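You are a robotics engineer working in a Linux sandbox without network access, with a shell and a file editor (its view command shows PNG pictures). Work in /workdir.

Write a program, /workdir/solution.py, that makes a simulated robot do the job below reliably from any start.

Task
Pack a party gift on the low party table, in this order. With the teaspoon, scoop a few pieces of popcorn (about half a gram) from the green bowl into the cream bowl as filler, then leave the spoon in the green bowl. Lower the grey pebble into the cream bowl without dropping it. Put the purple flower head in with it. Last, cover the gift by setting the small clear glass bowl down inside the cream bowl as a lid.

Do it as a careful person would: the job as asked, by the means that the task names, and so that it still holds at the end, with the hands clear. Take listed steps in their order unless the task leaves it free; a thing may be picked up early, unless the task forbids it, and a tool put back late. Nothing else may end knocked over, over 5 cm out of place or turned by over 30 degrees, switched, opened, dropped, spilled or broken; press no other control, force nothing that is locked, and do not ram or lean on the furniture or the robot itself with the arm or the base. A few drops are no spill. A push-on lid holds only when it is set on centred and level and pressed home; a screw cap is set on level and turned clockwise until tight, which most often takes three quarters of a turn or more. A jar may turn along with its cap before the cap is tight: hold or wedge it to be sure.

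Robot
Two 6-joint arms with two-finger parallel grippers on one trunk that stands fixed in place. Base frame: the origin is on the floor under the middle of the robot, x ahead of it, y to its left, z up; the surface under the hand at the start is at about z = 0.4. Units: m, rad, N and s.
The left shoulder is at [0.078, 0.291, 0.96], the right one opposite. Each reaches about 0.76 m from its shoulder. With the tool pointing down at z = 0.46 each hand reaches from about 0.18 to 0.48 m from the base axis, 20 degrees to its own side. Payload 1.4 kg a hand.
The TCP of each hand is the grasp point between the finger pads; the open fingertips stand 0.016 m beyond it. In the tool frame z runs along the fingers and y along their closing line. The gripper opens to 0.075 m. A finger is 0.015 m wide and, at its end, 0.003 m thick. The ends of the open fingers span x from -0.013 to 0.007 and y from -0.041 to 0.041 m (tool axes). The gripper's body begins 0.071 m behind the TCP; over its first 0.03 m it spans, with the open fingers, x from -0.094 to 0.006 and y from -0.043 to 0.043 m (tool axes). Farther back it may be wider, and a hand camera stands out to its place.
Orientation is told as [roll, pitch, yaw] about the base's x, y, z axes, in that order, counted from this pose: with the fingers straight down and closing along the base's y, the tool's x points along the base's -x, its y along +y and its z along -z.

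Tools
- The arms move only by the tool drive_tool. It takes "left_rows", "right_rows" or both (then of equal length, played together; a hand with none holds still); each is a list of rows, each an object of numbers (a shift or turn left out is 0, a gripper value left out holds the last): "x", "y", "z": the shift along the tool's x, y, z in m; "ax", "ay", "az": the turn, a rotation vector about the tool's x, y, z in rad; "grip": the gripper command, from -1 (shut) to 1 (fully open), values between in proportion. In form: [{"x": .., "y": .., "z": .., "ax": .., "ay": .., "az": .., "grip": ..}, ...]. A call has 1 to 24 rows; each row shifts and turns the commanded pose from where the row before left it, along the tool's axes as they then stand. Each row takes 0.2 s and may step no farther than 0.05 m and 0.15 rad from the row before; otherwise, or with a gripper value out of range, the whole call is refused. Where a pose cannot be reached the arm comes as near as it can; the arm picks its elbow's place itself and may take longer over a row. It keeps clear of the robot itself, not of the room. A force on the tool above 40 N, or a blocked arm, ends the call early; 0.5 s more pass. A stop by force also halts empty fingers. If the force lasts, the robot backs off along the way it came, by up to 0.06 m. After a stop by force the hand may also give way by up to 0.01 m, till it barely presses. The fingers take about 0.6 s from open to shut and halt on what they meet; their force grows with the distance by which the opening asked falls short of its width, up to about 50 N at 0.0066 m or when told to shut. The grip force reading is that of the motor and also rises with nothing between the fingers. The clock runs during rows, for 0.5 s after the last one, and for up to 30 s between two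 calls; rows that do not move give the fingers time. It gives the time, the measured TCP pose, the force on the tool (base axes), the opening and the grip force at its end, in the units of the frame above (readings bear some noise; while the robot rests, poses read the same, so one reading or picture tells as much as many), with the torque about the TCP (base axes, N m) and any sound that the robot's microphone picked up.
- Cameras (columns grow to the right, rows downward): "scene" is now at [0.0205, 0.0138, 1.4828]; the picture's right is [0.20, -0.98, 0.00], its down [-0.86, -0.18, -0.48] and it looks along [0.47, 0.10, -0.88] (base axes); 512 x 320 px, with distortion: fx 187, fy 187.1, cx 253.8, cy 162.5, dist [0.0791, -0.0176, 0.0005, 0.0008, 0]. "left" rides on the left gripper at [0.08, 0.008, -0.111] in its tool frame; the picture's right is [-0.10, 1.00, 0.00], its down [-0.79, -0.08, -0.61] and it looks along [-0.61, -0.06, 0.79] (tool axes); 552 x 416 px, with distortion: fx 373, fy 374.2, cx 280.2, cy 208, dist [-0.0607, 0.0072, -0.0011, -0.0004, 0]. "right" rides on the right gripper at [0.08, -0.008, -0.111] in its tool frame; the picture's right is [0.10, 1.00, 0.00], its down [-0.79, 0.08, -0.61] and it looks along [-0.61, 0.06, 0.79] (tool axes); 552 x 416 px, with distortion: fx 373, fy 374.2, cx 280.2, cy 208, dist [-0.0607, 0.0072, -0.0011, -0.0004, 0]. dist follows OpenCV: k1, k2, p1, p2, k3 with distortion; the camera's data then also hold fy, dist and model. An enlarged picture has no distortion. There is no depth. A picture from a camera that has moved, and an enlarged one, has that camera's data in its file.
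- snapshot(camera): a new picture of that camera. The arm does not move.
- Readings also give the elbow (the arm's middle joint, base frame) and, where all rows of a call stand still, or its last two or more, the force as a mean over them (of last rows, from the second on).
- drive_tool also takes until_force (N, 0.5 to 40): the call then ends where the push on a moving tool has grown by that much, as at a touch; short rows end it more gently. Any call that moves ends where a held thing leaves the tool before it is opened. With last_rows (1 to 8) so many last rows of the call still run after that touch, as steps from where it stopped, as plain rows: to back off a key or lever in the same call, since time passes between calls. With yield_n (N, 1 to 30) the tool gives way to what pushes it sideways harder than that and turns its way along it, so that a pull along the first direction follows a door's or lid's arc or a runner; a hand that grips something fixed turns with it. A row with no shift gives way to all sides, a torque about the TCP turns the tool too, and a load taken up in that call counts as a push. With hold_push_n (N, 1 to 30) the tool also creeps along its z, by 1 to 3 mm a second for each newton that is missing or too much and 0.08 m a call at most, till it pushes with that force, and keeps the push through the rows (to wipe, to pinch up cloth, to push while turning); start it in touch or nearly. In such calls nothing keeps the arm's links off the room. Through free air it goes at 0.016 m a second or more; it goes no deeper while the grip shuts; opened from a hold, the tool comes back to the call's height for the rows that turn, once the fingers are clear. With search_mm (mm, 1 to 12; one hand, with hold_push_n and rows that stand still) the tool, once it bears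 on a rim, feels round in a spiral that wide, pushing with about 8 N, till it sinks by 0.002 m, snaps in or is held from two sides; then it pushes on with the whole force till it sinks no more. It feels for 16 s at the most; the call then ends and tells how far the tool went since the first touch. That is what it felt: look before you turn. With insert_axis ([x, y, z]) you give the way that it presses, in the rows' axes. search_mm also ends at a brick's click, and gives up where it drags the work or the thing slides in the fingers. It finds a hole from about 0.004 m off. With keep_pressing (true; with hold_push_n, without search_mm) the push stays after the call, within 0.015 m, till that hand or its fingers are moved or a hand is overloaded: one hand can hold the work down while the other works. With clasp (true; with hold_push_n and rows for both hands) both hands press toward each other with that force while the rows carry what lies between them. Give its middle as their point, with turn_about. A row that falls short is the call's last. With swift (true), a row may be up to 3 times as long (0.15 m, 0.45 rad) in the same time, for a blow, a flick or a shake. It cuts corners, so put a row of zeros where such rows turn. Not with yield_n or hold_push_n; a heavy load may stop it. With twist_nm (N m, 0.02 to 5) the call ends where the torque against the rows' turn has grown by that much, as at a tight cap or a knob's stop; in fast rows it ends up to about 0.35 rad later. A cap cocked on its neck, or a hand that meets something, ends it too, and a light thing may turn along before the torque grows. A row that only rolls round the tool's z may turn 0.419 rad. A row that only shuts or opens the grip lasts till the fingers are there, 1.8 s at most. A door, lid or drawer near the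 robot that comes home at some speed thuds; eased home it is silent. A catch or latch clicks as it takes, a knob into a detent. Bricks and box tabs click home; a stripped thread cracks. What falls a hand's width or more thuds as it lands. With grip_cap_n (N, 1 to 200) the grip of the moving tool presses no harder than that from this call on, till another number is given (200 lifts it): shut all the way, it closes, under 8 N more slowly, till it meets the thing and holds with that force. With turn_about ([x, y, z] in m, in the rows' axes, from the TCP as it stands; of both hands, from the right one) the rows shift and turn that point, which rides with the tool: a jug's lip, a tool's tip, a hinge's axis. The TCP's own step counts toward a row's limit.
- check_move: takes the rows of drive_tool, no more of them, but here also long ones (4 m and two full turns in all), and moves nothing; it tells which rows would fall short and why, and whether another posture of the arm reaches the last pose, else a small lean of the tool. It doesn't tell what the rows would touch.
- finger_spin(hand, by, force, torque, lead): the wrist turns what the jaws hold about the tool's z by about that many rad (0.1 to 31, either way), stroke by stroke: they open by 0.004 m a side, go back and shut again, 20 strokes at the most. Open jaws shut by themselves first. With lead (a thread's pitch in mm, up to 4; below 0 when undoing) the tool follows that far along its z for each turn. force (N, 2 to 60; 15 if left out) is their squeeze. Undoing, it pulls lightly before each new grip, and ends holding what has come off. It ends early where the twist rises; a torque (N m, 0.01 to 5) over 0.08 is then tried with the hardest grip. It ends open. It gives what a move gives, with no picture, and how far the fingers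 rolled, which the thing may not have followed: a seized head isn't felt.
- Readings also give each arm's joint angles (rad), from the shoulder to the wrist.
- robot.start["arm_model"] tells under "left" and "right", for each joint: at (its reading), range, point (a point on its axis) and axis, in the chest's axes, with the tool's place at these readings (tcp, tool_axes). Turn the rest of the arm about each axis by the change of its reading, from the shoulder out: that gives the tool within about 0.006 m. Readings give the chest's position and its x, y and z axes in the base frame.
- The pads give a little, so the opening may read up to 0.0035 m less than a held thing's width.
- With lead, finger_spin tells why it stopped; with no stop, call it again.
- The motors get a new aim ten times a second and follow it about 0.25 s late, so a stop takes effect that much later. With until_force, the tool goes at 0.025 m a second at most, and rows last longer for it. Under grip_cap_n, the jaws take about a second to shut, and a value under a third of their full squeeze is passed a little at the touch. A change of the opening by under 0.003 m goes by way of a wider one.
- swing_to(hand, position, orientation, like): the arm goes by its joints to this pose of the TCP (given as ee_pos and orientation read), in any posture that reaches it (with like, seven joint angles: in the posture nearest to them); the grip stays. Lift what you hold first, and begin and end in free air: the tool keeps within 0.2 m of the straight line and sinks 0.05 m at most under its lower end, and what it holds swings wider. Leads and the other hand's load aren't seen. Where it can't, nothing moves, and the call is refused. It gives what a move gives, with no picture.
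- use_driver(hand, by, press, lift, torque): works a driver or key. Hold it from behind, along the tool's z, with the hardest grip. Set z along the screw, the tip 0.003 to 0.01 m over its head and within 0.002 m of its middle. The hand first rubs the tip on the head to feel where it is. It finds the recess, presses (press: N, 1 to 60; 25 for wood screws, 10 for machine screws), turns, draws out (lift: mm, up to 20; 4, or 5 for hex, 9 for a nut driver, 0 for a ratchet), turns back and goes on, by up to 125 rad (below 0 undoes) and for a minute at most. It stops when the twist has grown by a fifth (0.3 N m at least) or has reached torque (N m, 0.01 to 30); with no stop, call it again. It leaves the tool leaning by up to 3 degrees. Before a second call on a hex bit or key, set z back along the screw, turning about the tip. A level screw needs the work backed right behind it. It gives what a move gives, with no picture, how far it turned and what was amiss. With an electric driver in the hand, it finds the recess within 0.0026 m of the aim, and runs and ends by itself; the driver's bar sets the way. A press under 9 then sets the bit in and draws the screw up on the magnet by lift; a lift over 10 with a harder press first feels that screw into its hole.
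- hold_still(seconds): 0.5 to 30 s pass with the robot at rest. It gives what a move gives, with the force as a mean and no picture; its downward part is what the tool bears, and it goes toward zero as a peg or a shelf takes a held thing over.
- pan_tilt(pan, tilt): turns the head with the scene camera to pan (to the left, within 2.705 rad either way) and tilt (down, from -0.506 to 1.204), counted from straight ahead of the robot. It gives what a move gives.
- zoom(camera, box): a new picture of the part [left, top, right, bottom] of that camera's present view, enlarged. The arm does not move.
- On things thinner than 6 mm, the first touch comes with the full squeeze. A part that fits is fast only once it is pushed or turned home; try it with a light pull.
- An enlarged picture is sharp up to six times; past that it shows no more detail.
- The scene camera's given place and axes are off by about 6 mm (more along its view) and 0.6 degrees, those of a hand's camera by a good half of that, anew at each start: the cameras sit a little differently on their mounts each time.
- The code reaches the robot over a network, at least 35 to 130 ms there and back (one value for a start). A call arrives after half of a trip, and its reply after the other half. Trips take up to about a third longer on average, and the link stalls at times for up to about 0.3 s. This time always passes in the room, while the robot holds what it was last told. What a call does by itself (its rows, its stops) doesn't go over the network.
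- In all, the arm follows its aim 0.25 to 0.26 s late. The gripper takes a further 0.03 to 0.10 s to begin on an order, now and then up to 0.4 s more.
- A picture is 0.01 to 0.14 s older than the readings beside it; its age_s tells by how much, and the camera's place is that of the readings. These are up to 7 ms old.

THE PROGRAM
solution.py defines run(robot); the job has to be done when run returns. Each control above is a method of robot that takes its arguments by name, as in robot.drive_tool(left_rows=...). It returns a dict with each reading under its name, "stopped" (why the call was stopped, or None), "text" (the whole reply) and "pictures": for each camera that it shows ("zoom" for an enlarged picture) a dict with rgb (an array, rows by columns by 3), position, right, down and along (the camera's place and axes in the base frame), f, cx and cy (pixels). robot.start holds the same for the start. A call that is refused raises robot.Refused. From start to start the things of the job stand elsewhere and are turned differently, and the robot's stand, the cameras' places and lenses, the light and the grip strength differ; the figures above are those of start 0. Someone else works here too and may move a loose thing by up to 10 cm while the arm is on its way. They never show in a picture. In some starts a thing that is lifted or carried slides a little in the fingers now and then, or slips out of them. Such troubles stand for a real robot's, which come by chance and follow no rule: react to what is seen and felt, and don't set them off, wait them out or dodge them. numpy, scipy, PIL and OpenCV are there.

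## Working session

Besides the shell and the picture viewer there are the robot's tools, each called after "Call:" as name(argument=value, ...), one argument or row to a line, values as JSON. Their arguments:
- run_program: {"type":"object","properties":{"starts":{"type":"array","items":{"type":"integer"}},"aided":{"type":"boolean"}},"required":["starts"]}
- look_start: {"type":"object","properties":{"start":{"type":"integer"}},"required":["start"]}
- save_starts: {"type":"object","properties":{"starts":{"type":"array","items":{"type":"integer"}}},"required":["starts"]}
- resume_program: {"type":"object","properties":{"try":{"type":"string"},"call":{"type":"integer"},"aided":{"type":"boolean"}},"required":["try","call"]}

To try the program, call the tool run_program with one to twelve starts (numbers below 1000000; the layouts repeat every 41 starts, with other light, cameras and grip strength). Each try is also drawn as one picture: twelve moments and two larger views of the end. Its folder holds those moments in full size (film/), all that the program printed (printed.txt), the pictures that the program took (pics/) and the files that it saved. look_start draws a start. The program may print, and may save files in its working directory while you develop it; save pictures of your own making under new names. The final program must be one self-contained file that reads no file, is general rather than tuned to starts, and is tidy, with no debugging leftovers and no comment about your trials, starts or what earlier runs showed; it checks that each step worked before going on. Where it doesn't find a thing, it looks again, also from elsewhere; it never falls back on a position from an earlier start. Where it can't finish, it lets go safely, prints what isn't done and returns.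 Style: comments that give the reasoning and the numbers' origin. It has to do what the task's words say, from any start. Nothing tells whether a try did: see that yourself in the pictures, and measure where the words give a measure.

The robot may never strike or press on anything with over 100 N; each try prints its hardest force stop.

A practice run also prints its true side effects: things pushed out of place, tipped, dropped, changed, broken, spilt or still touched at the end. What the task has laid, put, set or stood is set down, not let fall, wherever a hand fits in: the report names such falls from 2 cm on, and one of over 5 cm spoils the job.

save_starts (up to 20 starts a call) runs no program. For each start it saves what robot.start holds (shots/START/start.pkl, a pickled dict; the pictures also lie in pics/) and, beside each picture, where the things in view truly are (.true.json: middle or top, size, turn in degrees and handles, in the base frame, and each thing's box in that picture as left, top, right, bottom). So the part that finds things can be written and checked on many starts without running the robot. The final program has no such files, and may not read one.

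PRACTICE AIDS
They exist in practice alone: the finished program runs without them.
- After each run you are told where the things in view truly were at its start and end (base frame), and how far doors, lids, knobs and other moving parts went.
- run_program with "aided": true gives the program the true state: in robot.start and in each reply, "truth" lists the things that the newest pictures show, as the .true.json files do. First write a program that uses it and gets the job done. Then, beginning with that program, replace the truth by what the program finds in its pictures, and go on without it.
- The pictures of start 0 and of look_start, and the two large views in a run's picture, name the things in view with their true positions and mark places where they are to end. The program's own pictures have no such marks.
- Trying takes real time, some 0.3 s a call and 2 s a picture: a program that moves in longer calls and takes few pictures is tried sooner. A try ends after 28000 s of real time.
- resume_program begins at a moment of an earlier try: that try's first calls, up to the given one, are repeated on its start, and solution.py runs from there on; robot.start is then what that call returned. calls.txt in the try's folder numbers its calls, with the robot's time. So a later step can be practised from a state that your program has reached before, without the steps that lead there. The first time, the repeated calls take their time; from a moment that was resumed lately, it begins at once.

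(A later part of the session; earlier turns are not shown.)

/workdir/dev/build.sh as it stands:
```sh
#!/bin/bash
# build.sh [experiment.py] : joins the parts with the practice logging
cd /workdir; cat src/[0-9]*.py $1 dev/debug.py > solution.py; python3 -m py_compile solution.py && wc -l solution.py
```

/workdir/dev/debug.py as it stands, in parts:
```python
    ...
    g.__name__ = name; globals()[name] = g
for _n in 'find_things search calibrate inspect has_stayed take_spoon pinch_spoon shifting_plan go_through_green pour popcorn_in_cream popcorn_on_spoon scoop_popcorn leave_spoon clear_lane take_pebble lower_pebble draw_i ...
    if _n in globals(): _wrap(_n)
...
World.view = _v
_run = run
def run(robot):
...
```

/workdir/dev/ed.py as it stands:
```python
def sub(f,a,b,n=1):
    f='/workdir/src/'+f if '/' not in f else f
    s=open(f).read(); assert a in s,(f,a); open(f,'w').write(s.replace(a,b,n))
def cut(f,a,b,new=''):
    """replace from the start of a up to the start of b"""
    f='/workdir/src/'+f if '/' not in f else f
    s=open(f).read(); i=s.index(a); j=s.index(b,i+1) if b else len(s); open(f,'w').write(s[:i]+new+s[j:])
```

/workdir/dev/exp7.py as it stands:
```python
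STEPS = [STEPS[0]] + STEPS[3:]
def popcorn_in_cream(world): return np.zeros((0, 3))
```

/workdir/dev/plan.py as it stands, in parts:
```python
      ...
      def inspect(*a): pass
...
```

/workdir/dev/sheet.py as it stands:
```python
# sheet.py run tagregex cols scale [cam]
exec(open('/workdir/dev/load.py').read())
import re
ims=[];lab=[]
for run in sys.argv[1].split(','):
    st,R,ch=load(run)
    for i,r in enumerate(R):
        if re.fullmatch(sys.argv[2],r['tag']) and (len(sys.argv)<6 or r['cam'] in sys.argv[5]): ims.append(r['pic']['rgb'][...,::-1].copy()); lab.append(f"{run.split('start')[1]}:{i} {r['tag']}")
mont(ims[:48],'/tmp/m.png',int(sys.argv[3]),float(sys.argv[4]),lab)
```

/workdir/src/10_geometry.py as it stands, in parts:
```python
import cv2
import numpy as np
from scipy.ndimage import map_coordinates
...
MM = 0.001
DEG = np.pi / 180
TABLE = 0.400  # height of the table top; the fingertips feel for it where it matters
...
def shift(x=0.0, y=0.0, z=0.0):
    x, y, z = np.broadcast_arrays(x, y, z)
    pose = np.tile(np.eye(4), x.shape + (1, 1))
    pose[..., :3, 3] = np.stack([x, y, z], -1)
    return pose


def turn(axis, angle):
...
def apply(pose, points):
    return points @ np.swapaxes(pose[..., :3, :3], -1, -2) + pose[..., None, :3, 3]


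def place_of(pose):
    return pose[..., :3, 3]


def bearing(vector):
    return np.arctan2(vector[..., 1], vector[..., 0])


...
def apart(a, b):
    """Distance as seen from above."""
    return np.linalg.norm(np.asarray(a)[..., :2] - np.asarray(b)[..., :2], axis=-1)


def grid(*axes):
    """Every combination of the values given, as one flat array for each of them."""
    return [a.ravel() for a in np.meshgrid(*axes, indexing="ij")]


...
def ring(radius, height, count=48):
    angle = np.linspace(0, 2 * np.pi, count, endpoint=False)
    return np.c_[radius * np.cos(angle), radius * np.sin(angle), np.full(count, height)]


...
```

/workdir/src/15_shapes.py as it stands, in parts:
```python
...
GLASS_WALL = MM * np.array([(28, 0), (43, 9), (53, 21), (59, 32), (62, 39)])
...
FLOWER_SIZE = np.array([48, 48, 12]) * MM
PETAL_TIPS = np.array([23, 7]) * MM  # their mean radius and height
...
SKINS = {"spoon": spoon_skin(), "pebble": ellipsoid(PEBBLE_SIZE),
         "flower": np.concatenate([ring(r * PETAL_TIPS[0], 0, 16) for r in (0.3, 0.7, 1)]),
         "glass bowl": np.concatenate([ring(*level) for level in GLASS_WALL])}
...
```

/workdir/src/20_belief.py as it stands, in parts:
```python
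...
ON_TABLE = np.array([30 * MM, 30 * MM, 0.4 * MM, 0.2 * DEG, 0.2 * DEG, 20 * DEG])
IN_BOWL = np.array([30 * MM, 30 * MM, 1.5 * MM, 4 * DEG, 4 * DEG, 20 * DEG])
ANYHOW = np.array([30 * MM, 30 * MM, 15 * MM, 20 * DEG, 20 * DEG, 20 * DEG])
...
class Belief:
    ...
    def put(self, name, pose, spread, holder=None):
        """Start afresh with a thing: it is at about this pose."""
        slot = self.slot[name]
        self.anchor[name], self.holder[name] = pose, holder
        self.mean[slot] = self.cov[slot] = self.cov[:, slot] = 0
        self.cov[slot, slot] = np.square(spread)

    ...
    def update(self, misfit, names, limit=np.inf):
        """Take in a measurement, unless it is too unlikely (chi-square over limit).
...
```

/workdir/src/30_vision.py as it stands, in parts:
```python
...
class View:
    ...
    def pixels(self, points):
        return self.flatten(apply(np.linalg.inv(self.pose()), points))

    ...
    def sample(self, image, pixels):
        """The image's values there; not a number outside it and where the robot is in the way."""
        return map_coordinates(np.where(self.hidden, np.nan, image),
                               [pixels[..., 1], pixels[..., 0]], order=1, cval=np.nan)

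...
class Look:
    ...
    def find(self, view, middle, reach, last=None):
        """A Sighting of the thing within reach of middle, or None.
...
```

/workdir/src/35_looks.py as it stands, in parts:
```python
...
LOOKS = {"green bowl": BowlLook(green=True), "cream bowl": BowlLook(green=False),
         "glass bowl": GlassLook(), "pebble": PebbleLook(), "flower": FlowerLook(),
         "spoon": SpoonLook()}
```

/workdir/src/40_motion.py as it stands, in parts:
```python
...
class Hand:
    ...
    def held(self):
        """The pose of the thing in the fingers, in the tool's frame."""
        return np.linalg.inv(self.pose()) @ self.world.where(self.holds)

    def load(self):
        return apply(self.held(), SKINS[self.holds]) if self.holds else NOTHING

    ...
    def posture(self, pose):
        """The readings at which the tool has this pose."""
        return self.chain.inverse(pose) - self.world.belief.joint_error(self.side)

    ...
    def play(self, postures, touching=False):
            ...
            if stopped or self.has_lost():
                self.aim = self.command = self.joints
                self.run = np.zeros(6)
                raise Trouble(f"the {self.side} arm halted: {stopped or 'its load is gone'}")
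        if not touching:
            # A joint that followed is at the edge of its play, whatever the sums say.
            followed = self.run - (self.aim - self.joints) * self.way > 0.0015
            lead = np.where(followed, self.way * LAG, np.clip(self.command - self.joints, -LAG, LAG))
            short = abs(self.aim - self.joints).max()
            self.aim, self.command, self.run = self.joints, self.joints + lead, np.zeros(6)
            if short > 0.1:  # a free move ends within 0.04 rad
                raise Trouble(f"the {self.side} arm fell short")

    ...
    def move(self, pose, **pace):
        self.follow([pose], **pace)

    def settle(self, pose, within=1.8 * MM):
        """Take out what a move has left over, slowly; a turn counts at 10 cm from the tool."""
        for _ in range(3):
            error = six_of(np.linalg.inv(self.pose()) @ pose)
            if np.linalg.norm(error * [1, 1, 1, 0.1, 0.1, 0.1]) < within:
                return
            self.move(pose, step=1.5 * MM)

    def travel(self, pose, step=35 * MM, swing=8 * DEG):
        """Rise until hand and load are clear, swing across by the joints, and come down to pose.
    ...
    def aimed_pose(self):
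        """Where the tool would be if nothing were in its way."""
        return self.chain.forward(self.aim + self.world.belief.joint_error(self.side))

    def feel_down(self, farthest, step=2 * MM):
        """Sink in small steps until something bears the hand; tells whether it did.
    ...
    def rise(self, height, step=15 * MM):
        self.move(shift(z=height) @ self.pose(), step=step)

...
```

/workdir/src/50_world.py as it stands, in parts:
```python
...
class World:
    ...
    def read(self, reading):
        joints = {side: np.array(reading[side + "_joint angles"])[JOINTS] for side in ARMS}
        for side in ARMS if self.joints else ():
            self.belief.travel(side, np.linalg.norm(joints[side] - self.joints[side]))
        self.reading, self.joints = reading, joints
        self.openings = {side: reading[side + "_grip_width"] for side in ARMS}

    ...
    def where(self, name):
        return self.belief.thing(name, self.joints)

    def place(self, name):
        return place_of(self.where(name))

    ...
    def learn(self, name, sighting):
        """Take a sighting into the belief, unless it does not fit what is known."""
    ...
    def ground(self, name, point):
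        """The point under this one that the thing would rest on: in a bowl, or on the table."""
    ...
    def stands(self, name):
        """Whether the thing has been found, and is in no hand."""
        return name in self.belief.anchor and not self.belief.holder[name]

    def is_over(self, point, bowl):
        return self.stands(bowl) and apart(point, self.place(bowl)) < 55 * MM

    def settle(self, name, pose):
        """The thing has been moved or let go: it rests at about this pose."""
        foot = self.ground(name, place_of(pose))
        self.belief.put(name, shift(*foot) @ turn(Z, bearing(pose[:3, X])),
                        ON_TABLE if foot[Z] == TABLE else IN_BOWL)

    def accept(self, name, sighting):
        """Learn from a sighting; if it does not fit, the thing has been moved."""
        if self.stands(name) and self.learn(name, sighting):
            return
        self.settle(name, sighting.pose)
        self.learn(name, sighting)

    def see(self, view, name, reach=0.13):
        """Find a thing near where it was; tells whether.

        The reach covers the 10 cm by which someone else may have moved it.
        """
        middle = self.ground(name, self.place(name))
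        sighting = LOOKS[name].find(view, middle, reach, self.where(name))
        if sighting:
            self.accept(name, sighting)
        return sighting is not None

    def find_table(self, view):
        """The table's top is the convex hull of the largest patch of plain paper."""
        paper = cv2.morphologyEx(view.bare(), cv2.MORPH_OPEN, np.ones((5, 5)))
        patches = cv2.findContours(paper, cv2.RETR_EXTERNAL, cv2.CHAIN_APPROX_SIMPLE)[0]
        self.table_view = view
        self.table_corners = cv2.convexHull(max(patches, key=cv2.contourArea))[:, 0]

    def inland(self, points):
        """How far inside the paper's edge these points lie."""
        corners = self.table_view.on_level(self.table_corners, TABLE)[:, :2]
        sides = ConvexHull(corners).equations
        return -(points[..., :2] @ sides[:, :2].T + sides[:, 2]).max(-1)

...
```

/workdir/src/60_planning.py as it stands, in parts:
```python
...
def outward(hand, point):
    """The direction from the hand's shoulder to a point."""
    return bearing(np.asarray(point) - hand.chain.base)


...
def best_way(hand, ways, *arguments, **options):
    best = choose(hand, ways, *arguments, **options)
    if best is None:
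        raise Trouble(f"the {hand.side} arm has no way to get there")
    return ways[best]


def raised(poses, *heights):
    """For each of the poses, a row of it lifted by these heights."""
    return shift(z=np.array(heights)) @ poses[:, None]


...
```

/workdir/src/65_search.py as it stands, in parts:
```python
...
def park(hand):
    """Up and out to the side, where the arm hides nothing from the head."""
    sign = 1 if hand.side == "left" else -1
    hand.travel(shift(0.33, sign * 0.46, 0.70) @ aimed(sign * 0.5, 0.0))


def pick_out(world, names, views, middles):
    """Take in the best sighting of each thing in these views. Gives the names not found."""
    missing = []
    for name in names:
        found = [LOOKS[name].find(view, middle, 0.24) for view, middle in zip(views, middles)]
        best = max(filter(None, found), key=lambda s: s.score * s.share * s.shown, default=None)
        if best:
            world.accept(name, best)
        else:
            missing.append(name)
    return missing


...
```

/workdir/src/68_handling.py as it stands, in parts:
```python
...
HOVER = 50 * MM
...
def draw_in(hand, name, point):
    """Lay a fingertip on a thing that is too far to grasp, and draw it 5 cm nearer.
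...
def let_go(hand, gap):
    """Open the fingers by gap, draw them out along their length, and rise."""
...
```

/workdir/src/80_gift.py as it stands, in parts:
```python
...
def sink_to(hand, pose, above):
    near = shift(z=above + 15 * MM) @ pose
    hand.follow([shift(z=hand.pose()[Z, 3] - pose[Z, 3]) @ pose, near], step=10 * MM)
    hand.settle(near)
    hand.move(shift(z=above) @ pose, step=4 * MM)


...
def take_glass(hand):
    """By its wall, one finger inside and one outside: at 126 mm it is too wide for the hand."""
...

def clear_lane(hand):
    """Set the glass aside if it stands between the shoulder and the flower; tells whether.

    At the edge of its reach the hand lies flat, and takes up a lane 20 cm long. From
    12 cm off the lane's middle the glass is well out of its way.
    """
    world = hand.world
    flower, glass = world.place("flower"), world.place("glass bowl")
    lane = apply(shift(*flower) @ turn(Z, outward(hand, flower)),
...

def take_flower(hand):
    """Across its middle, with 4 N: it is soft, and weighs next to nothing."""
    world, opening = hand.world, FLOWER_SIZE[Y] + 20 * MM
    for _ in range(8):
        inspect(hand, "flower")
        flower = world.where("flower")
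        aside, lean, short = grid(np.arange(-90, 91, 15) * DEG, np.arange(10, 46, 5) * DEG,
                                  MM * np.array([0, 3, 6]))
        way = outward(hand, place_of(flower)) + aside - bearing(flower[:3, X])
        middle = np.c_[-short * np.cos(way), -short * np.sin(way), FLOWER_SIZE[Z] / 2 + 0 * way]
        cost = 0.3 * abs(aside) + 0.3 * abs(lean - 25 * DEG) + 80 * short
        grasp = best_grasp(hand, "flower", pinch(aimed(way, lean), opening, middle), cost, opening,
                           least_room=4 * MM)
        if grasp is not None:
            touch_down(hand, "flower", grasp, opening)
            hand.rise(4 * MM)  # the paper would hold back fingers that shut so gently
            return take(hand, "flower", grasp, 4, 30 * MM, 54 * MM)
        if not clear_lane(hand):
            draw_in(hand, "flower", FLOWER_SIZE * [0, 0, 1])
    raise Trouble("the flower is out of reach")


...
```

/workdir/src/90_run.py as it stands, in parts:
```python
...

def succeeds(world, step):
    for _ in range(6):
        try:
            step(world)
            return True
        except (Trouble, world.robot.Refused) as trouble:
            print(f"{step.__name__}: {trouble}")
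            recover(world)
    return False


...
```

View /tmp/m.png

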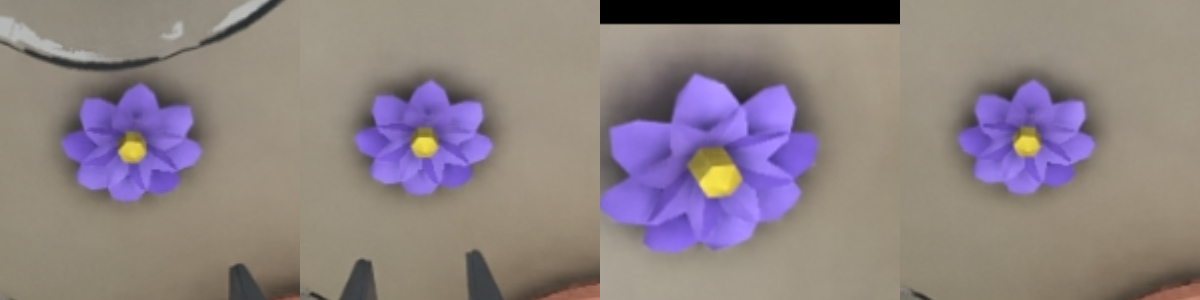

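```bash
cd /workdir && cat > /tmp/e.py <<'E'
exec(open('/workdir/dev/ed.py').read())
sub('40_motion.py','''            short = abs(self.aim - self.joints).max()
''','''            short = np.linalg.norm(place_of(self.aimed_pose() - self.pose()))
''')
sub('40_motion.py','if short > 0.1:  # a free move ends within 0.04 rad','if short > 30 * MM:  # a free move ends within 12 mm')
cut('80_gift.py','def clear_lane(hand):','def take_flower(hand):','''def off_lane(hand, flowers, things):
    """How far each of the things is from the lane that the hand needs to each of the flowers.

    Far out the hand lies flat, and takes up 20 cm from the flower toward the shoulder.
    A bowl 12 cm off that line is well out of its way.
    """
    lanes = apply(shift(*flowers.T) @ turn(Z, outward(hand, flowers)),
                  np.outer(np.linspace(-0.2, 0, 21), [1, 0, 0]))
    return np.minimum(apart(lanes[:, :, None], things).min(1), 0.12)


def spots_for_glass(hand):
    """The places near the glass that have bare paper for its foot, and room for its rim."""
    world, glass = hand.world, hand.world.place("glass bowl")
    park(hand)
    view = world.view("scene", glass, 0.45)
    spots = glass + np.transpose(grid(np.arange(-8, 4), np.arange(-15, 16), [0])) * 10 * MM
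    foot = spots[:, None] + np.r_[ring(20 * MM, 0, 8), ring(40 * MM, 0, 24)]
    bare = view.sample(cv2.medianBlur(view.bare(), 5), view.pixels(foot)) > 0.5
    bare |= (apart(foot, glass) < 80 * MM) | (apart(foot, world.place("flower")) < 35 * MM)
    room = world.room(spots[:, None] + SKINS["glass bowl"], ["glass bowl"])
    return spots[bare.all(1) & ((room > 8 * MM) | (apart(spots, glass) < 5 * MM))]


def rake_flower(hand, goal):
    """Draw the flower to goal with the foot of the held glass, which reaches 5 cm past the fingers.

    The foot is tipped over the flower's far edge, so that it hooks and need not rely on friction.
    """
    flower = hand.world.place("flower")
    aside, pitch, yaw = grid(np.arange(-30, 31, 10) * DEG, np.arange(0, 21, 2.5) * DEG,
                             np.arange(0, 360, 10) * DEG)
    glass = (turn(Z, bearing(flower - goal) + aside) @ shift(PETAL_TIPS[0] + 8 * MM, 0, 3 * MM)
             @ turn(Y, pitch) @ shift(-GLASS_WALL[0, 0]) @ turn(Z, yaw))
    ends = shift(*np.transpose([flower, goal, flower + [0, 0, HOVER]]))
    way = best_way(hand, ends @ (glass @ np.linalg.inv(hand.held()))[:, None],
                   0.5 * abs(aside) - 3 * pitch, hand.opening, hand.load())
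    hand.travel(way[2], step=20 * MM, swing=6 * DEG)
    sink_to(hand, way[0], above=14 * MM)
    hand.feel_down(14 * MM)
    hand.move(shift(*goal - flower) @ hand.aimed_pose(), step=5 * MM, touching=True)
    hand.rise(HOVER, step=8 * MM)
    hand.world.settle("flower", shift(*goal))


def make_way(hand):
    """Bring the flower within reach, and the glass out of the hand's way to it."""
    world = hand.world
    spots = spots_for_glass(hand)
    take_glass(hand)
    for _ in range(3):
        flower = world.place("flower")
        if apart(flower, hand.chain.base) < 0.51:  # the fingertips reach to 0.52 m
            break
        way = outward(hand, flower) + np.arange(-8, 9) * DEG
        goals = np.c_[hand.chain.base[:2] + 0.485 * np.c_[np.cos(way), np.sin(way)], TABLE + 0 * way]
        merit = (off_lane(hand, goals, spots).max(1) + np.minimum(world.inland(goals), 0.05)
                 + off_lane(hand, goals, world.place("cream bowl"))[:, 0] - 0.2 * apart(goals, flower))
        rake_flower(hand, goals[merit.argmax()])
        hand.travel(shift(-0.12) @ hand.pose(), step=20 * MM, swing=6 * DEG)
        if not world.see(world.view("scene", flower, 0.35), "flower"):
            break
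    merit = off_lane(hand, world.place("flower")[None], spots)[0] - 0.1 * apart(spots, spots.mean(0))
    tools = (shift(*spots[merit.argmax()]) @ turn(Z, np.arange(0, 360, 5) * DEG)
             @ np.linalg.inv(hand.held()))
    change = np.linalg.norm(hand.posture(tools) - hand.joints, axis=-1)
    pose = best_way(hand, raised(tools, 0, -5 * MM), change, 28 * MM)[0]
    hand.travel(shift(z=30 * MM) @ pose, step=20 * MM, swing=6 * DEG)
    sink_to(hand, pose, above=6 * MM)
    hand.feel_down(20 * MM)
    let_go(hand, 16 * MM)


''')
sub('80_gift.py','''        if not clear_lane(hand):
            draw_in(hand, "flower", FLOWER_SIZE * [0, 0, 1])
''','''        make_way(hand)
''')
sub('80_gift.py','''    for _ in range(8):
        inspect(hand, "flower")''','''    for _ in range(3):
        inspect(hand, "flower")''')
sub('dev/debug.py','clear_lane take_pebble','make_way rake_flower take_pebble')
sub('dev/debug.py','''_run = run''','''ATTEMPTS = 2
_run = run''')
sub('90_run.py','''def succeeds(world, step):
    for _ in range(6):''','''ATTEMPTS = 6


def succeeds(world, step):
    for _ in range(ATTEMPTS):''')
E
python3 /tmp/e.py && dev/build.sh dev/exp7.py && cat > dev/lg.sh <<'E'
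#!/bin/bash
# lg.sh run [from-regex] [n] : short log
f=$(ls -d /workdir/runs/*$1 | tail -1)/log.txt
sed -n "/${2:-.}/,\$p" $f | grep -v -e ' PIC ' | sed -e 's/ dq \[[^]]*\]//' -e 's/  */ /g' | grep -v -e ' [lr] T n1 ' ${4:+-e "$4"} | head -${3:-60} | cut -c1-150
E
chmod +x dev/lg.sh
```

```text
2054 solution.py
```

Call:
run_program(
  starts=[4],
  aided=true,
)

```text
start 4: the program ran to its end; ended at 206 s after 145 calls; force stops 0; side effects: none; picture: runs/014_start4/film.png
truly, at the start (base frame, m): teaspoon middle [0.412, -0.345, 0.407], turned -133.0 degrees; snack bowl middle [0.441, -0.153, 0.431], turned -123.0 degrees; snack bowl middle [0.45, 0.03, 0.431], turned -180.0 degrees; painted pebble middle [0.491, 0.19, 0.416], turned 180.0 degrees; fresh flower head middle [0.602, 0.159, 0.406], turned 65.0 degrees; glass rinse bowl middle [0.49, 0.19, 0.42], turned 180.0 degrees; fine paint brush middle [0.363, 0.22, 0.403], turned -1.0 degrees; fine paint brush middle [0.371, 0.222, 0.403], turned -1.0 degrees; fine paint brush middle [0.378, 0.224, 0.403], turned 0.0 degrees; fine paint brush middle [0.349, 0.226, 0.403], turned -1.0 degrees; fine paint brush middle [0.356, 0.228, 0.403], turned -1.0 degrees; fine paint brush middle [0.385, 0.226, 0.403], turned 0.0 degrees; fine paint brush middle [0.392, 0.228, 0.403], turned 0.0 degrees; flameless candle middle [0.723, -0.116, 0.473], turned -30.0 degrees; glass goblet middle [0.688, 0.049, 0.49], turned 100.0 degrees; flip lid middle [0.81, -0.158, 0.548], turned to -0.0 degrees (shut 0.0, open 150.0)
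truly, at the end (base frame, m): teaspoon middle [0.412, -0.345, 0.407], turned -133.0 degrees; snack bowl middle [0.441, -0.153, 0.431], turned -123.0 degrees; snack bowl middle [0.45, 0.029, 0.431], turned -179.0 degrees; painted pebble middle [0.458, 0.019, 0.415], turned -178.0 degrees; fresh flower head middle [0.446, 0.048, 0.419], turned -9.0 degrees; glass rinse bowl middle [0.453, 0.026, 0.453], turned 145.0 degrees; fine paint brush middle [0.356, 0.228, 0.403], turned -1.0 degrees; fine paint brush middle [0.349, 0.226, 0.403], turned -1.0 degrees; fine paint brush middle [0.392, 0.228, 0.403], turned 0.0 degrees; fine paint brush middle [0.385, 0.226, 0.403], turned 0.0 degrees; fine paint brush middle [0.378, 0.224, 0.403], turned 0.0 degrees; fine paint brush middle [0.371, 0.222, 0.403], turned -1.0 degrees; fine paint brush middle [0.363, 0.22, 0.403], turned -1.0 degrees
truly, parts that move: flip lid turns from 0 (shut) to 150 (open) degrees: -0 at the start, -0 to -0 on the way, -0 at the end; flip lid turns from 0 (shut) to 150 (open) degrees: -0 at the start, -0 to -0 on the way, -0 at the end; flip lid turns from 0 (shut) to 150 (open) degrees: -0 at the start, -0 to -0 on the way, -0 at the end; candle switch slides from 0 (shut) to 9 (open) mm: 9 at the start, 9 to 9 on the way, 9 at the end
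The gift is packed.
```

```bash
cd /workdir && dev/lg.sh 014_start4 make_way 110 'learn .*bowl ok' | grep -v -e ' n[1-4] at'
```

```text
 79.7 >> make_way
 83.2 l n13 at [330.1 460.2 699.5] err [ 1.1 -0.3 -1.1] F [ 5.1 1.4 -3.9] w 49.1
 83.2 >> take_glass
 83.2 >> inspect glass bowl
 86.1 l n11 at [474.4 184.4 555.6] err [ 1.6 -0.7 5.7] F [-9.2 2.1 5.6] w 49.1
 87.3 l grip 28 cap 200 -> 28.2 0.0
 90.9 l n15 at [425.1 200.6 488. ] err [-0.3 2.1 -2.2] F [-1.1 0.4 5.3] w 28.2
 90.9 >> has_stayed glass bowl
 94.0 l n5 at [426.5 198.9 439.7] err [1.9 0. 0.5] F [-0.7 0.9 3.9] w 28.2
 95.0 l grip 0 cap 200 -> 2.9 54.4
 96.1 >> rake_flower
 101.3 l n23 at [555.4 179.7 520.1] err [-3.5 0.3 4.3] F [-7.1 2.4 4.5] w 2.9
 109.4 TOUCH False tip 51.0 load 4.8
 112.7 l T n14 at [496. 196.5 467.1] err [ 0.5 0.4 -0.4] F [ 4. -1.1 -6.2] w 2.9
 114.7 l n7 at [491.9 197.7 515.8] err [-4.1 1.1 -1.3] F [ 2.9 0.2 -5.8] w 2.9
 117.9 l n13 at [374.7 199.2 514.3] err [ 2.9 1.5 -1.5] F [-0.6 0.7 2.6] w 2.9
 117.9 HELD glass bowl true-believed [-0.3 -1.7 3.9] yaw 166.0 -16 tilt 12 17 w 2.9
 117.9 learn flower ok shown 1.00 share 0.95 d [ 7.5 -3.7 0.1] [0. 0. 4.6] -> [534.2 164.8 400. ] 5
 121.6 l n15 at [454.4 307.6 468.1] err [ 1.2 -5.4 -1.3] F [-0.8 -0.3 2.9] w 2.9
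 129.4 TOUCH True tip 20.2 load -2.3
 129.4 >> let_go
 130.4 l grip 19 cap 200 -> 18.7 0.1
 133.0 l n10 at [459. 314.8 491.6] err [ 9.5 -1.1 7.5] F [ 0.3 0.7 -4.5] w 18.7
 133.0 >> inspect flower
 136.8 l n16 at [501.3 174.5 514.4] err [-4. 0.2 1.7] F [ 0. 0.9 -0.4] w 18.7
 136.8 learn flower ok shown 1.00 share 1.00 d [0.7 0.7 2. ] [ 0.1 -0.2 -8.8] -> [533.2 164.6 400.2] -4
 138.0 l grip 68 cap 200 -> 68.0 0.1
 140.3 l n9 at [526.6 165.8 465. ] err [ 1.3 0.6 -1.6] F [-4.8 3. 6.8] w 68.0
 140.3 >> has_stayed flower
 140.3 learn flower ok shown 1.00 share 1.00 d [-4.2 -0.9 -1. ] [0.1 0.1 2.2] -> [531.7 164.2 400.4] -2
 143.5 l n5 at [524.8 162.4 424.5] err [ 1.1 -1.5 1.8] F [-4.4 0.7 5.6] w 68.0
 149.6 TOUCH True tip -4.9 
 153.4 l grip 0 cap 4 -> 44.2 6.5
 154.6 >> over_cream
 159.2 l n18 at [434.1 51. 517.4] err [-0.3 0.8 0.5] F [-7.9 5.7 6.7] w 44.2
 159.2 >> has_stayed cream bowl
 159.2 HELD flower true-believed [ 1.5 -3.6 0.4] yaw -8.0 -81 tilt 23 24 w 44.2
 161.4 l n7 at [436.1 48.7 465.2] err [ 0.5 0.1 -0.6] F [-6.5 4.5 5.6] w 44.2
 162.7 >> let_go
 163.7 l grip 54 cap 200 -> 54.3 0.1
 166.3 l n10 at [437.4 53.3 498.8] err [ 1.3 -0.3 -1.9] F [ 4.9 -3.1 -6.8] w 54.3
 166.3 >> check_in_cream flower
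 166.3 >> inspect flower
 168.2 l n7 at [427.1 56.2 521.9] err [-0.3 -0.1 1.2] F [-8.1 5.4 7. ] w 54.3
 168.2 learn flower REJ shown 1.00 share 1.00 d [0. 0. 0.] [-0. 0. -0.] -> [436.9 49.3 404.5] -80
 168.2 learn flower REJ shown 1.00 share 1.00 d [0. 0. 0.] [-0. -0. -0.] -> [434.4 41.3 404.5] 0
 168.2 >> set_lid
 168.2 >> take_glass
 168.2 >> inspect glass bowl
 170.7 l n8 at [522.8 289.4 551.7] err [5.5 0.3 2.3] F [ 5.7 -0.7 -3.9] w 54.3
 170.7 learn glass bowl REJ shown 0.69 share 0.93 d [ 0. -0. 0.] [ 0. 0. -0.] -> [528.9 287.5 400. ] 32
 171.9 l grip 28 cap 200 -> 28.4 0.1
 176.3 l n19 at [454.3 294.7 487.4] err [-7.2 -2.3 -3.6] F [-2.1 -0.1 5.8] w 28.4
 176.3 >> has_stayed glass bowl
 179.6 l n6 at [460. 296.3 439.1] err [-0. 0.8 -0. ] F [-1.5 0.1 4.4] w 28.4
 180.6 l grip 0 cap 200 -> 5.3 54.0
 181.8 >> over_cream
 186.1 l n19 at [398.9 60.2 527.3] err [-0.6 2.1 -1.5] F [-1.2 0.9 2.2] w 5.3
 186.1 >> has_stayed cream bowl
 186.1 HELD glass bowl true-believed [2.1 1.7 1.9] yaw 147.0 -40 tilt 4 1 w 5.3
 186.1 learn cream bowl REJ shown 0.59 share 0.78 d [0. 0. 0.] [ 0. -0. 0.] -> [443.9 20.3 399.3] 1
 186.1 learn cream bowl REJ shown 0.59 share 0.78 d [-0. 0. 0.] [-0. 0. 0.] -> [446.5 16.7 400. ] 1
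 187.9 l n5 at [402.5 56.6 492.7] err [1.2 2.8 1.2] F [-2. 0.9 1.7] w 5.3
 195.4 TOUCH True tip 56.5 load 34.4
 195.4 >> let_go
 196.4 l grip 14 cap 200 -> 14.3 0.5
 199.0 l n10 at [403.2 53.3 525.4] err [ 6.6 -4.5 5. ] F [ 1.6 -0.4 -3.8] w 14.3
 199.0 >> check_in_cream glass bowl
 199.0 >> inspect glass bowl
 202.1 l n13 at [433.4 24.7 577.4] err [-0.9 -0.6 2.1] F [-7.8 3.9 4.5] w 14.3
 202.1 learn glass bowl REJ shown 0.75 share 0.75 d [ 0. -0. 0.] [-0. -0. 0.] -> [451.4 12.4 427.5] -40
 202.1 learn glass bowl REJ shown 0.75 share 0.75 d [ 0. -0. 0.] [-0. -0. -0.] -> [445.1 19.7 427.5] 0
 206.0 l n15 at [332.8 461.1 698.5] err [ 1.8 0.6 -1.6] F [ 3.7 2.2 -2.8] w 14.3
```

View /workdir/runs/014_start4/film.png

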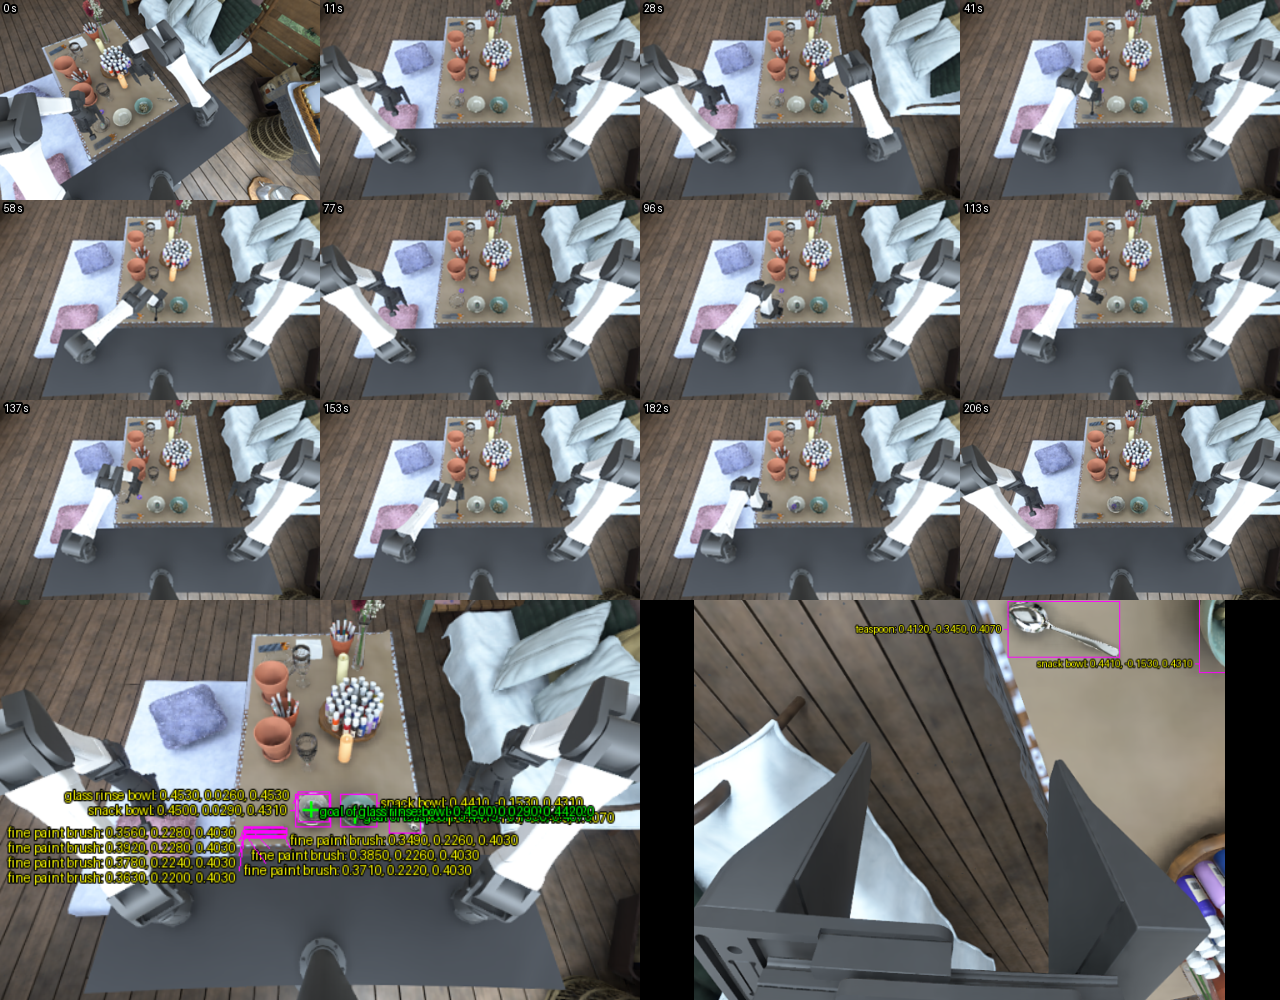

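```bash
cd /workdir && cat > /tmp/e.py <<'E'
exec(open('/workdir/dev/ed.py').read())
cut('50_world.py','    def settle(self, name, pose):','    def find_table(','''    def settle(self, name, pose):
        """The thing has been moved or let go: it rests at about this pose."""
        foot = self.ground(name, place_of(pose))
        spread = ON_TABLE if foot[Z] == TABLE else ANYHOW
        if name == "pebble" and self.is_over(foot, "glass bowl"):
            spread = IN_BOWL
        self.belief.put(name, shift(*foot) @ turn(Z, bearing(pose[:3, X])), spread)

    def accept(self, name, sighting):
        """Learn from a sighting; tells whether it made sense.

        If it does not fit, the thing may have been moved. If it fits nowhere, it is false.
        """
        if self.stands(name) and self.learn(name, sighting):
            return True
        before = deepcopy(vars(self.belief))
        self.settle(name, sighting.pose)
        if self.learn(name, sighting):
            return True
        vars(self.belief).update(before)
        return False

    def see(self, view, name, reach=0.13):
        """Find a thing near where it was; tells whether.

        The reach covers the 10 cm by which someone else may have moved it.
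        """
        middle = self.ground(name, self.place(name))
        sighting = LOOKS[name].find(view, middle, reach, self.where(name))
        return sighting is not None and self.accept(name, sighting)

''')
sub('10_geometry.py','import cv2\n','from copy import deepcopy\n\nimport cv2\n')
sub('65_search.py','''        if best:
            world.accept(name, best)
        else:
''','''        if best is None or not world.accept(name, best):
''')
E
python3 /tmp/e.py && dev/build.sh
```

```text
2059 solution.py
```

Call:
run_program(
  starts=[2,9],
  aided=true,
)

```text
start 2: the program ran to its end; ended at 173 s after 104 calls; force stops 0; side effects: none; picture: runs/015_start2/film.png
truly, at the start (base frame, m): teaspoon middle [0.491, -0.275, 0.407], turned -6.0 degrees; snack bowl middle [0.472, -0.137, 0.431], turned -6.0 degrees; snack bowl middle [0.45, 0.03, 0.431], turned 180.0 degrees; painted pebble middle [0.492, 0.189, 0.416], turned 180.0 degrees; fresh flower head middle [0.552, 0.319, 0.406], turned 44.0 degrees; glass rinse bowl middle [0.49, 0.19, 0.42], turned 180.0 degrees; fine paint brush middle [0.392, 0.227, 0.403], turned 0.0 degrees; fine paint brush middle [0.385, 0.225, 0.403], turned 0.0 degrees; fine paint brush middle [0.378, 0.223, 0.403], turned 0.0 degrees; fine paint brush middle [0.371, 0.221, 0.403], turned -1.0 degrees; fine paint brush middle [0.363, 0.219, 0.403], turned -1.0 degrees; fine paint brush middle [0.356, 0.227, 0.403], turned -1.0 degrees; fine paint brush middle [0.349, 0.225, 0.403], turned -1.0 degrees; glass goblet middle [0.688, 0.049, 0.49], turned 100.0 degrees; large clay pot middle [0.767, 0.193, 0.476], turned 33.0 degrees
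truly, at the end (base frame, m): teaspoon middle [0.469, -0.17, 0.444], turned 91.0 degrees; snack bowl middle [0.472, -0.137, 0.431], turned -6.0 degrees; snack bowl middle [0.45, 0.03, 0.431], turned 180.0 degrees; painted pebble middle [0.492, 0.189, 0.416], turned 180.0 degrees; fresh flower head middle [0.552, 0.319, 0.406], turned 44.0 degrees; glass rinse bowl middle [0.49, 0.19, 0.42], turned 180.0 degrees; fine paint brush middle [0.392, 0.227, 0.403], turned 0.0 degrees; fine paint brush middle [0.385, 0.225, 0.403], turned 0.0 degrees; fine paint brush middle [0.378, 0.223, 0.403], turned 0.0 degrees; fine paint brush middle [0.371, 0.221, 0.403], turned -1.0 degrees; fine paint brush middle [0.363, 0.219, 0.403], turned -1.0 degrees; fine paint brush middle [0.356, 0.227, 0.403], turned -1.0 degrees; fine paint brush middle [0.349, 0.225, 0.403], turned -1.0 degrees; glass goblet middle [0.688, 0.049, 0.49], turned 100.0 degrees; large clay pot middle [0.767, 0.193, 0.476], turned 33.0 degrees; large clay saucer middle [0.767, 0.193, 0.411], turned -67.0 degrees
truly, parts that move: candle switch slides from 0 (shut) to 9 (open) mm: 9 at the start, 9 to 9 on the way, 9 at the end; flip lid turns from 0 (shut) to 150 (open) degrees: -0 at the start, -0 to -0 on the way, -0 at the end; flip lid turns from 0 (shut) to 150 (open) degrees: -0 at the start, -0 to -0 on the way, -0 at the end; flip lid turns from 0 (shut) to 150 (open) degrees: -0 at the start, -0 to -0 on the way, -0 at the end; flip lid turns from 0 (shut) to 150 (open) degrees: -0 at the start, -0 to -0 on the way, -0 at the end; flip lid turns from 0 (shut) to 150 (open) degrees: -0 at the start, -0 to -0 on the way, -0 at the end
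lower_pebble: the pebble is out of reach
lower_pebble: the pebble is out of reach
Not done: lower the pebble into the cream bowl; put the flower in with it; cover the gift with the glass bowl

start 9: the program ran to its end; ended at 635 s after 368 calls; force stops 0; side effects: teaspoon is still touched; picture: runs/015_start9/film.png
truly, at the start (base frame, m): teaspoon middle [0.566, -0.37, 0.407], turned -105.0 degrees; snack bowl middle [0.404, -0.179, 0.431], turned 177.0 degrees; snack bowl middle [0.45, -0.02, 0.431], turned 180.0 degrees; painted pebble middle [0.491, 0.139, 0.416], turned 180.0 degrees; fresh flower head middle [0.606, 0.189, 0.406], turned 110.0 degrees; glass rinse bowl middle [0.49, 0.14, 0.42], turned 180.0 degrees; fine paint brush middle [0.363, 0.169, 0.403], turned -1.0 degrees; fine paint brush middle [0.371, 0.171, 0.403], turned -1.0 degrees; fine paint brush middle [0.378, 0.173, 0.403], turned 0.0 degrees; fine paint brush middle [0.385, 0.175, 0.403], turned 0.0 degrees; fine paint brush middle [0.392, 0.177, 0.403], turned 0.0 degrees; fine paint brush middle [0.356, 0.177, 0.403], turned -1.0 degrees; fine paint brush middle [0.349, 0.175, 0.403], turned -1.0 degrees; flameless candle middle [0.723, -0.166, 0.473], turned -30.0 degrees; glass goblet middle [0.688, -0.001, 0.49], turned 100.0 degrees; candle switch middle [0.709, -0.192, 0.424], slid to 0.009 (shut 0.0, open 0.009)
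truly, at the end (base frame, m): teaspoon middle [0.434, -0.245, 0.541], turned 66.0 degrees; snack bowl middle [0.404, -0.179, 0.431], turned 177.0 degrees; snack bowl middle [0.45, -0.02, 0.431], turned 180.0 degrees; painted pebble middle [0.491, 0.139, 0.416], turned 180.0 degrees; fresh flower head middle [0.606, 0.189, 0.406], turned 110.0 degrees; glass rinse bowl middle [0.49, 0.14, 0.42], turned 180.0 degrees; candle switch middle [0.709, -0.192, 0.424], slid to 0.009 (shut 0.0, open 0.009); flameless candle middle [0.723, -0.166, 0.473], turned -30.0 degrees; glass goblet middle [0.688, -0.001, 0.49], turned 100.0 degrees; flip lid middle [0.81, -0.208, 0.548], turned to -0.0 degrees (shut 0.0, open 150.0); flip lid middle [0.816, -0.242, 0.548], turned to -0.0 degrees (shut 0.0, open 150.0); paint bottle middle [0.809, -0.209, 0.497], turned 149.0 degrees; paint bottle middle [0.816, -0.242, 0.497], turned 142.0 degrees; flip lid middle [0.816, -0.175, 0.548], turned to -0.0 degrees (shut 0.0, open 150.0); paint bottle middle [0.816, -0.176, 0.497], turned 169.0 degrees; flip lid middle [0.831, -0.272, 0.548], turned to -0.0 degrees (shut 0.0, open 150.0)
truly, parts that move: candle switch slides from 0 (shut) to 9 (open) mm: 9 at the start, 9 to 9 on the way, 9 at the end; flip lid turns from 0 (shut) to 150 (open) degrees: -0 at the start, -0 to -0 on the way, -0 at the end; flip lid turns from 0 (shut) to 150 (open) degrees: -0 at the start, -0 to -0 on the way, -0 at the end; flip lid turns from 0 (shut) to 150 (open) degrees: -0 at the start, -0 to -0 on the way, -0 at the end; flip lid turns from 0 (shut) to 150 (open) degrees: -0 at the start, -0 to -0 on the way, -0 at the end; flip lid turns from 0 (shut) to 150 (open) degrees: -0 at the start, -0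 to -0 on the way, -0 at the end; flip lid turns from 0 (shut) to 150 (open) degrees: -0 at the start, -0 to -0 on the way, -0 at the end
scoop_popcorn: the spoon does not bring enough popcorn
scoop_popcorn: the spoon does not bring enough popcorn
Not done: scoop the popcorn into the cream bowl; leave the spoon in the green bowl; lower the pebble into the cream bowl; put the flower in with it; cover the gift with the glass bowl
```

```bash
cd /workdir && grep -e COUNT -e HELD -e TROUBLE -e 'NOT' -e REJ -e '>> pour' runs/015_start2/log.txt | cut -c1-130 | head -30; grep -A14 '>> take_pebble' runs/015_start2/log.txt | head -16 | cut -c1-150;  grep -e COUNT -e TROUBLE -e 'NOT' -e REJ -e '>> pour' -e draw_in -e shifting runs/015_start9/log.txt | cut -c1-60 | tr -s ' ' | tr '\n' ';' | sed 's/COUNT popcorn_//g' | cut -c1-1500; grep HELD runs/015_start9/log.txt | head -4; python3 dev/sheet.py 015_start2,015_start9 '.*popcorn_(in_cream|on_spoon)' 8 0.38
```

```text
   6.6   learn glass bowl REJ shown 1.00 share 0.76 d [0. 0. 0.] [-0.  0.  0.] -> [494.6 192.5 400. ] 0
   6.6   learn flower REJ shown 1.00 share 1.00 d [0. 0. 0.] [-0.  0. -0.] -> [534.8 310.4 400. ] -0
  60.3 HELD spoon true-believed [-1.2  3.6  3.1] yaw 83.0 83 tilt 5 5 w 5.8
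  60.3 COUNT popcorn_in_cream 0
  63.0 HELD spoon true-believed [ 0.3 -0.9  0.6] yaw 92.0 92 tilt 48 48 w 5.8
  78.2 HELD spoon true-believed [-1.8  5.   2.8] yaw 83.0 83 tilt 5 5 w 5.8
  78.2 COUNT popcorn_on_spoon 3
  78.2 >> pour
  83.0 HELD spoon true-believed [ 2.2 -5.2 -0.1] yaw 27.0 26 tilt 5 5 w 5.8
  99.6 HELD spoon true-believed [-2.4  4.8  3.7] yaw 83.0 83 tilt 6 5 w 5.8
  99.6 COUNT popcorn_in_cream 2
 102.2 HELD spoon true-believed [ 0.6 -0.4  0.9] yaw 92.0 92 tilt 48 48 w 5.8
 117.8 HELD spoon true-believed [-2.5  5.6  2.7] yaw 83.0 83 tilt 5 5 w 5.8
 117.8 COUNT popcorn_on_spoon 2
 117.8 >> pour
 122.5 HELD spoon true-believed [ 1.2 -3.6  0.2] yaw 27.0 26 tilt 6 5 w 5.8
 139.1 HELD spoon true-believed [-1.3  5.7  4.4] yaw 83.0 83 tilt 6 5 w 5.8
 139.1 COUNT popcorn_in_cream 5
 141.5 HELD spoon true-believed [0.3 1.7 2.4] yaw 92.0 92 tilt 48 48 w 5.8
 158.2 COUNT popcorn_in_cream 5
 161.3 TROUBLE take_pebble the pebble is out of reach
 161.3 TROUBLE lower_pebble the pebble is out of reach
 167.3 COUNT popcorn_in_cream 5
 170.4 TROUBLE take_pebble the pebble is out of reach
 170.4 TROUBLE lower_pebble the pebble is out of reach
 158.2 >> take_pebble
 158.2 >> inspect pebble
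 161.3 l   n11 at [468.9 197.7 537.5] err [-1.6  2.7  5.9] dq [ -8 -36  55 -23  -7   2] F [-6.2  1.5  3.8] w 75.1
 161.3 PIC 25 left take_pebble/inspect
 161.3   learn cream bowl ok shown 0.46 share 1.00 d [-4.5  3.9 -2.7] [0.2 0.5 0.1] -> [436.2  30.3 400.1] -1
 161.3   learn glass bowl ok shown 0.82 share 0.95 d [ 9.  -2.6  2.8] [ 0.3 -0.1  2.7] -> [474.3 189.7 400.5] 4
 161.3   learn pebble ok shown 1.00 share 1.00 d [-0.9 -1.5 -0.2] [-0.1 -0.  -0.5] -> [476.3 189.8 400.2] -0
 161.3 TROUBLE take_pebble the pebble is out of reach
 161.3 TROUBLE lower_pebble the pebble is out of reach
 161.3 >> recover
 163.8 >> lower_pebble
 164.6 r   n1 at [ 327.7 -458.3  697.9] err [-2.3  1.7 -2.1] dq [ 2  3  8 -7  1 -3] F [-0.3  0.4  1.3] w 21.8
 167.3 l   n11 at [334.5 459.9 697.2] err [ 5.7 -0.9 -2.6] dq [ 12  18 -22   3   3   0] F [ 2.6  2.9 -2.5] w 75.1
 167.3 >> popcorn_in_cream
 167.3 PIC 26 scene lower_pebble/popcorn_in_cream
--
 7.9 learn glass bowl REJ shown 1.00 share 0.74 d [-0. ; 7.9 learn flower REJ shown 1.00 share 1.00 d [ 0. -0. ; 41.9 >> shifting_plan; 41.9 >> draw_in spoon; 47.0 PIC 13 right draw_in/has_stayed; 65.2 learn spoon REJ shown 0.77 share 1.00 d [ 0. -0. 0; 65.2 >> shifting_plan; 127.5 in_cream 0; 145.9 on_spoon 0; 145.9 in_cream 0; 164.3 on_spoon 0; 164.3 in_cream 0; 179.8 on_spoon 0; 179.8 in_cream 0; 196.0 on_spoon 0; 196.0 in_cream 0; 211.3 on_spoon 0; 211.3 in_cream 0; 226.5 on_spoon 0; 226.5 in_cream 0; 241.7 on_spoon 0; 241.7 in_cream 0; 261.0 on_spoon 0; 261.0 in_cream 0; 276.2 on_spoon 0; 276.2 in_cream 0; 291.7 on_spoon 0; 291.7 in_cream 0; 308.1 on_spoon 0; 308.1 in_cream 0; 324.4 on_spoon 0; 324.4 in_cream 0; 343.3 on_spoon 0; 343.3 in_cream 0; 358.4 on_spoon 0; 358.4 in_cream 0; 373.6 on_spoon 0; 373.6 TROUBLE scoop_popcorn the spoon does not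 bring enough; 377.5 in_cream 0; 392.3 on_spoon 0; 392.3 in_cream 0; 407.9 on_spoon 0; 407.9 in_cream 0; 426.2 on_spoon 0; 426.2 in_cream 0; 444.5 on_spoon 0; 444.5 in_cream 0; 460.8 on_spoon 0; 460.8 in_cream 0; 476.0 on_spoon 0; 476.0 in_cream 0; 495.5 on_spoon 0; 495.5 in_cream 0; 511.6 on_spoon 0; 511.6 in_cream 0; 530.4 on_spoon 0; 530.4 in_cream 0; 545.6 on_spoon 0; 545.6 in_cream 0; 564.5 on_spoon 0; 564.5 in_cream 0; 583.3 on_spoon 0; 583.3 in_cream 0; 601.5 on_spoon 0; 601.5 in_cream 0; 616.8 on_spoon 0; 616.8 in_cream 0; 632.9 on_spoon 0; 632.9 TROUBLE scoop_popcorn the spoon does not bring enough;
 127.5 HELD spoon true-believed [ 1.9 -3.1  3.2] yaw 65.0 75 tilt 85 5 w 2.0
 130.4 HELD spoon true-believed [ 7.8 -3.4  2.3] yaw 57.0 69 tilt 94 49 w 2.0
 145.9 HELD spoon true-believed [2.  0.6 3.8] yaw 66.0 75 tilt 85 4 w 2.0
 145.9 HELD spoon true-believed [2.  0.6 3.8] yaw 66.0 75 tilt 85 4 w 2.0
```

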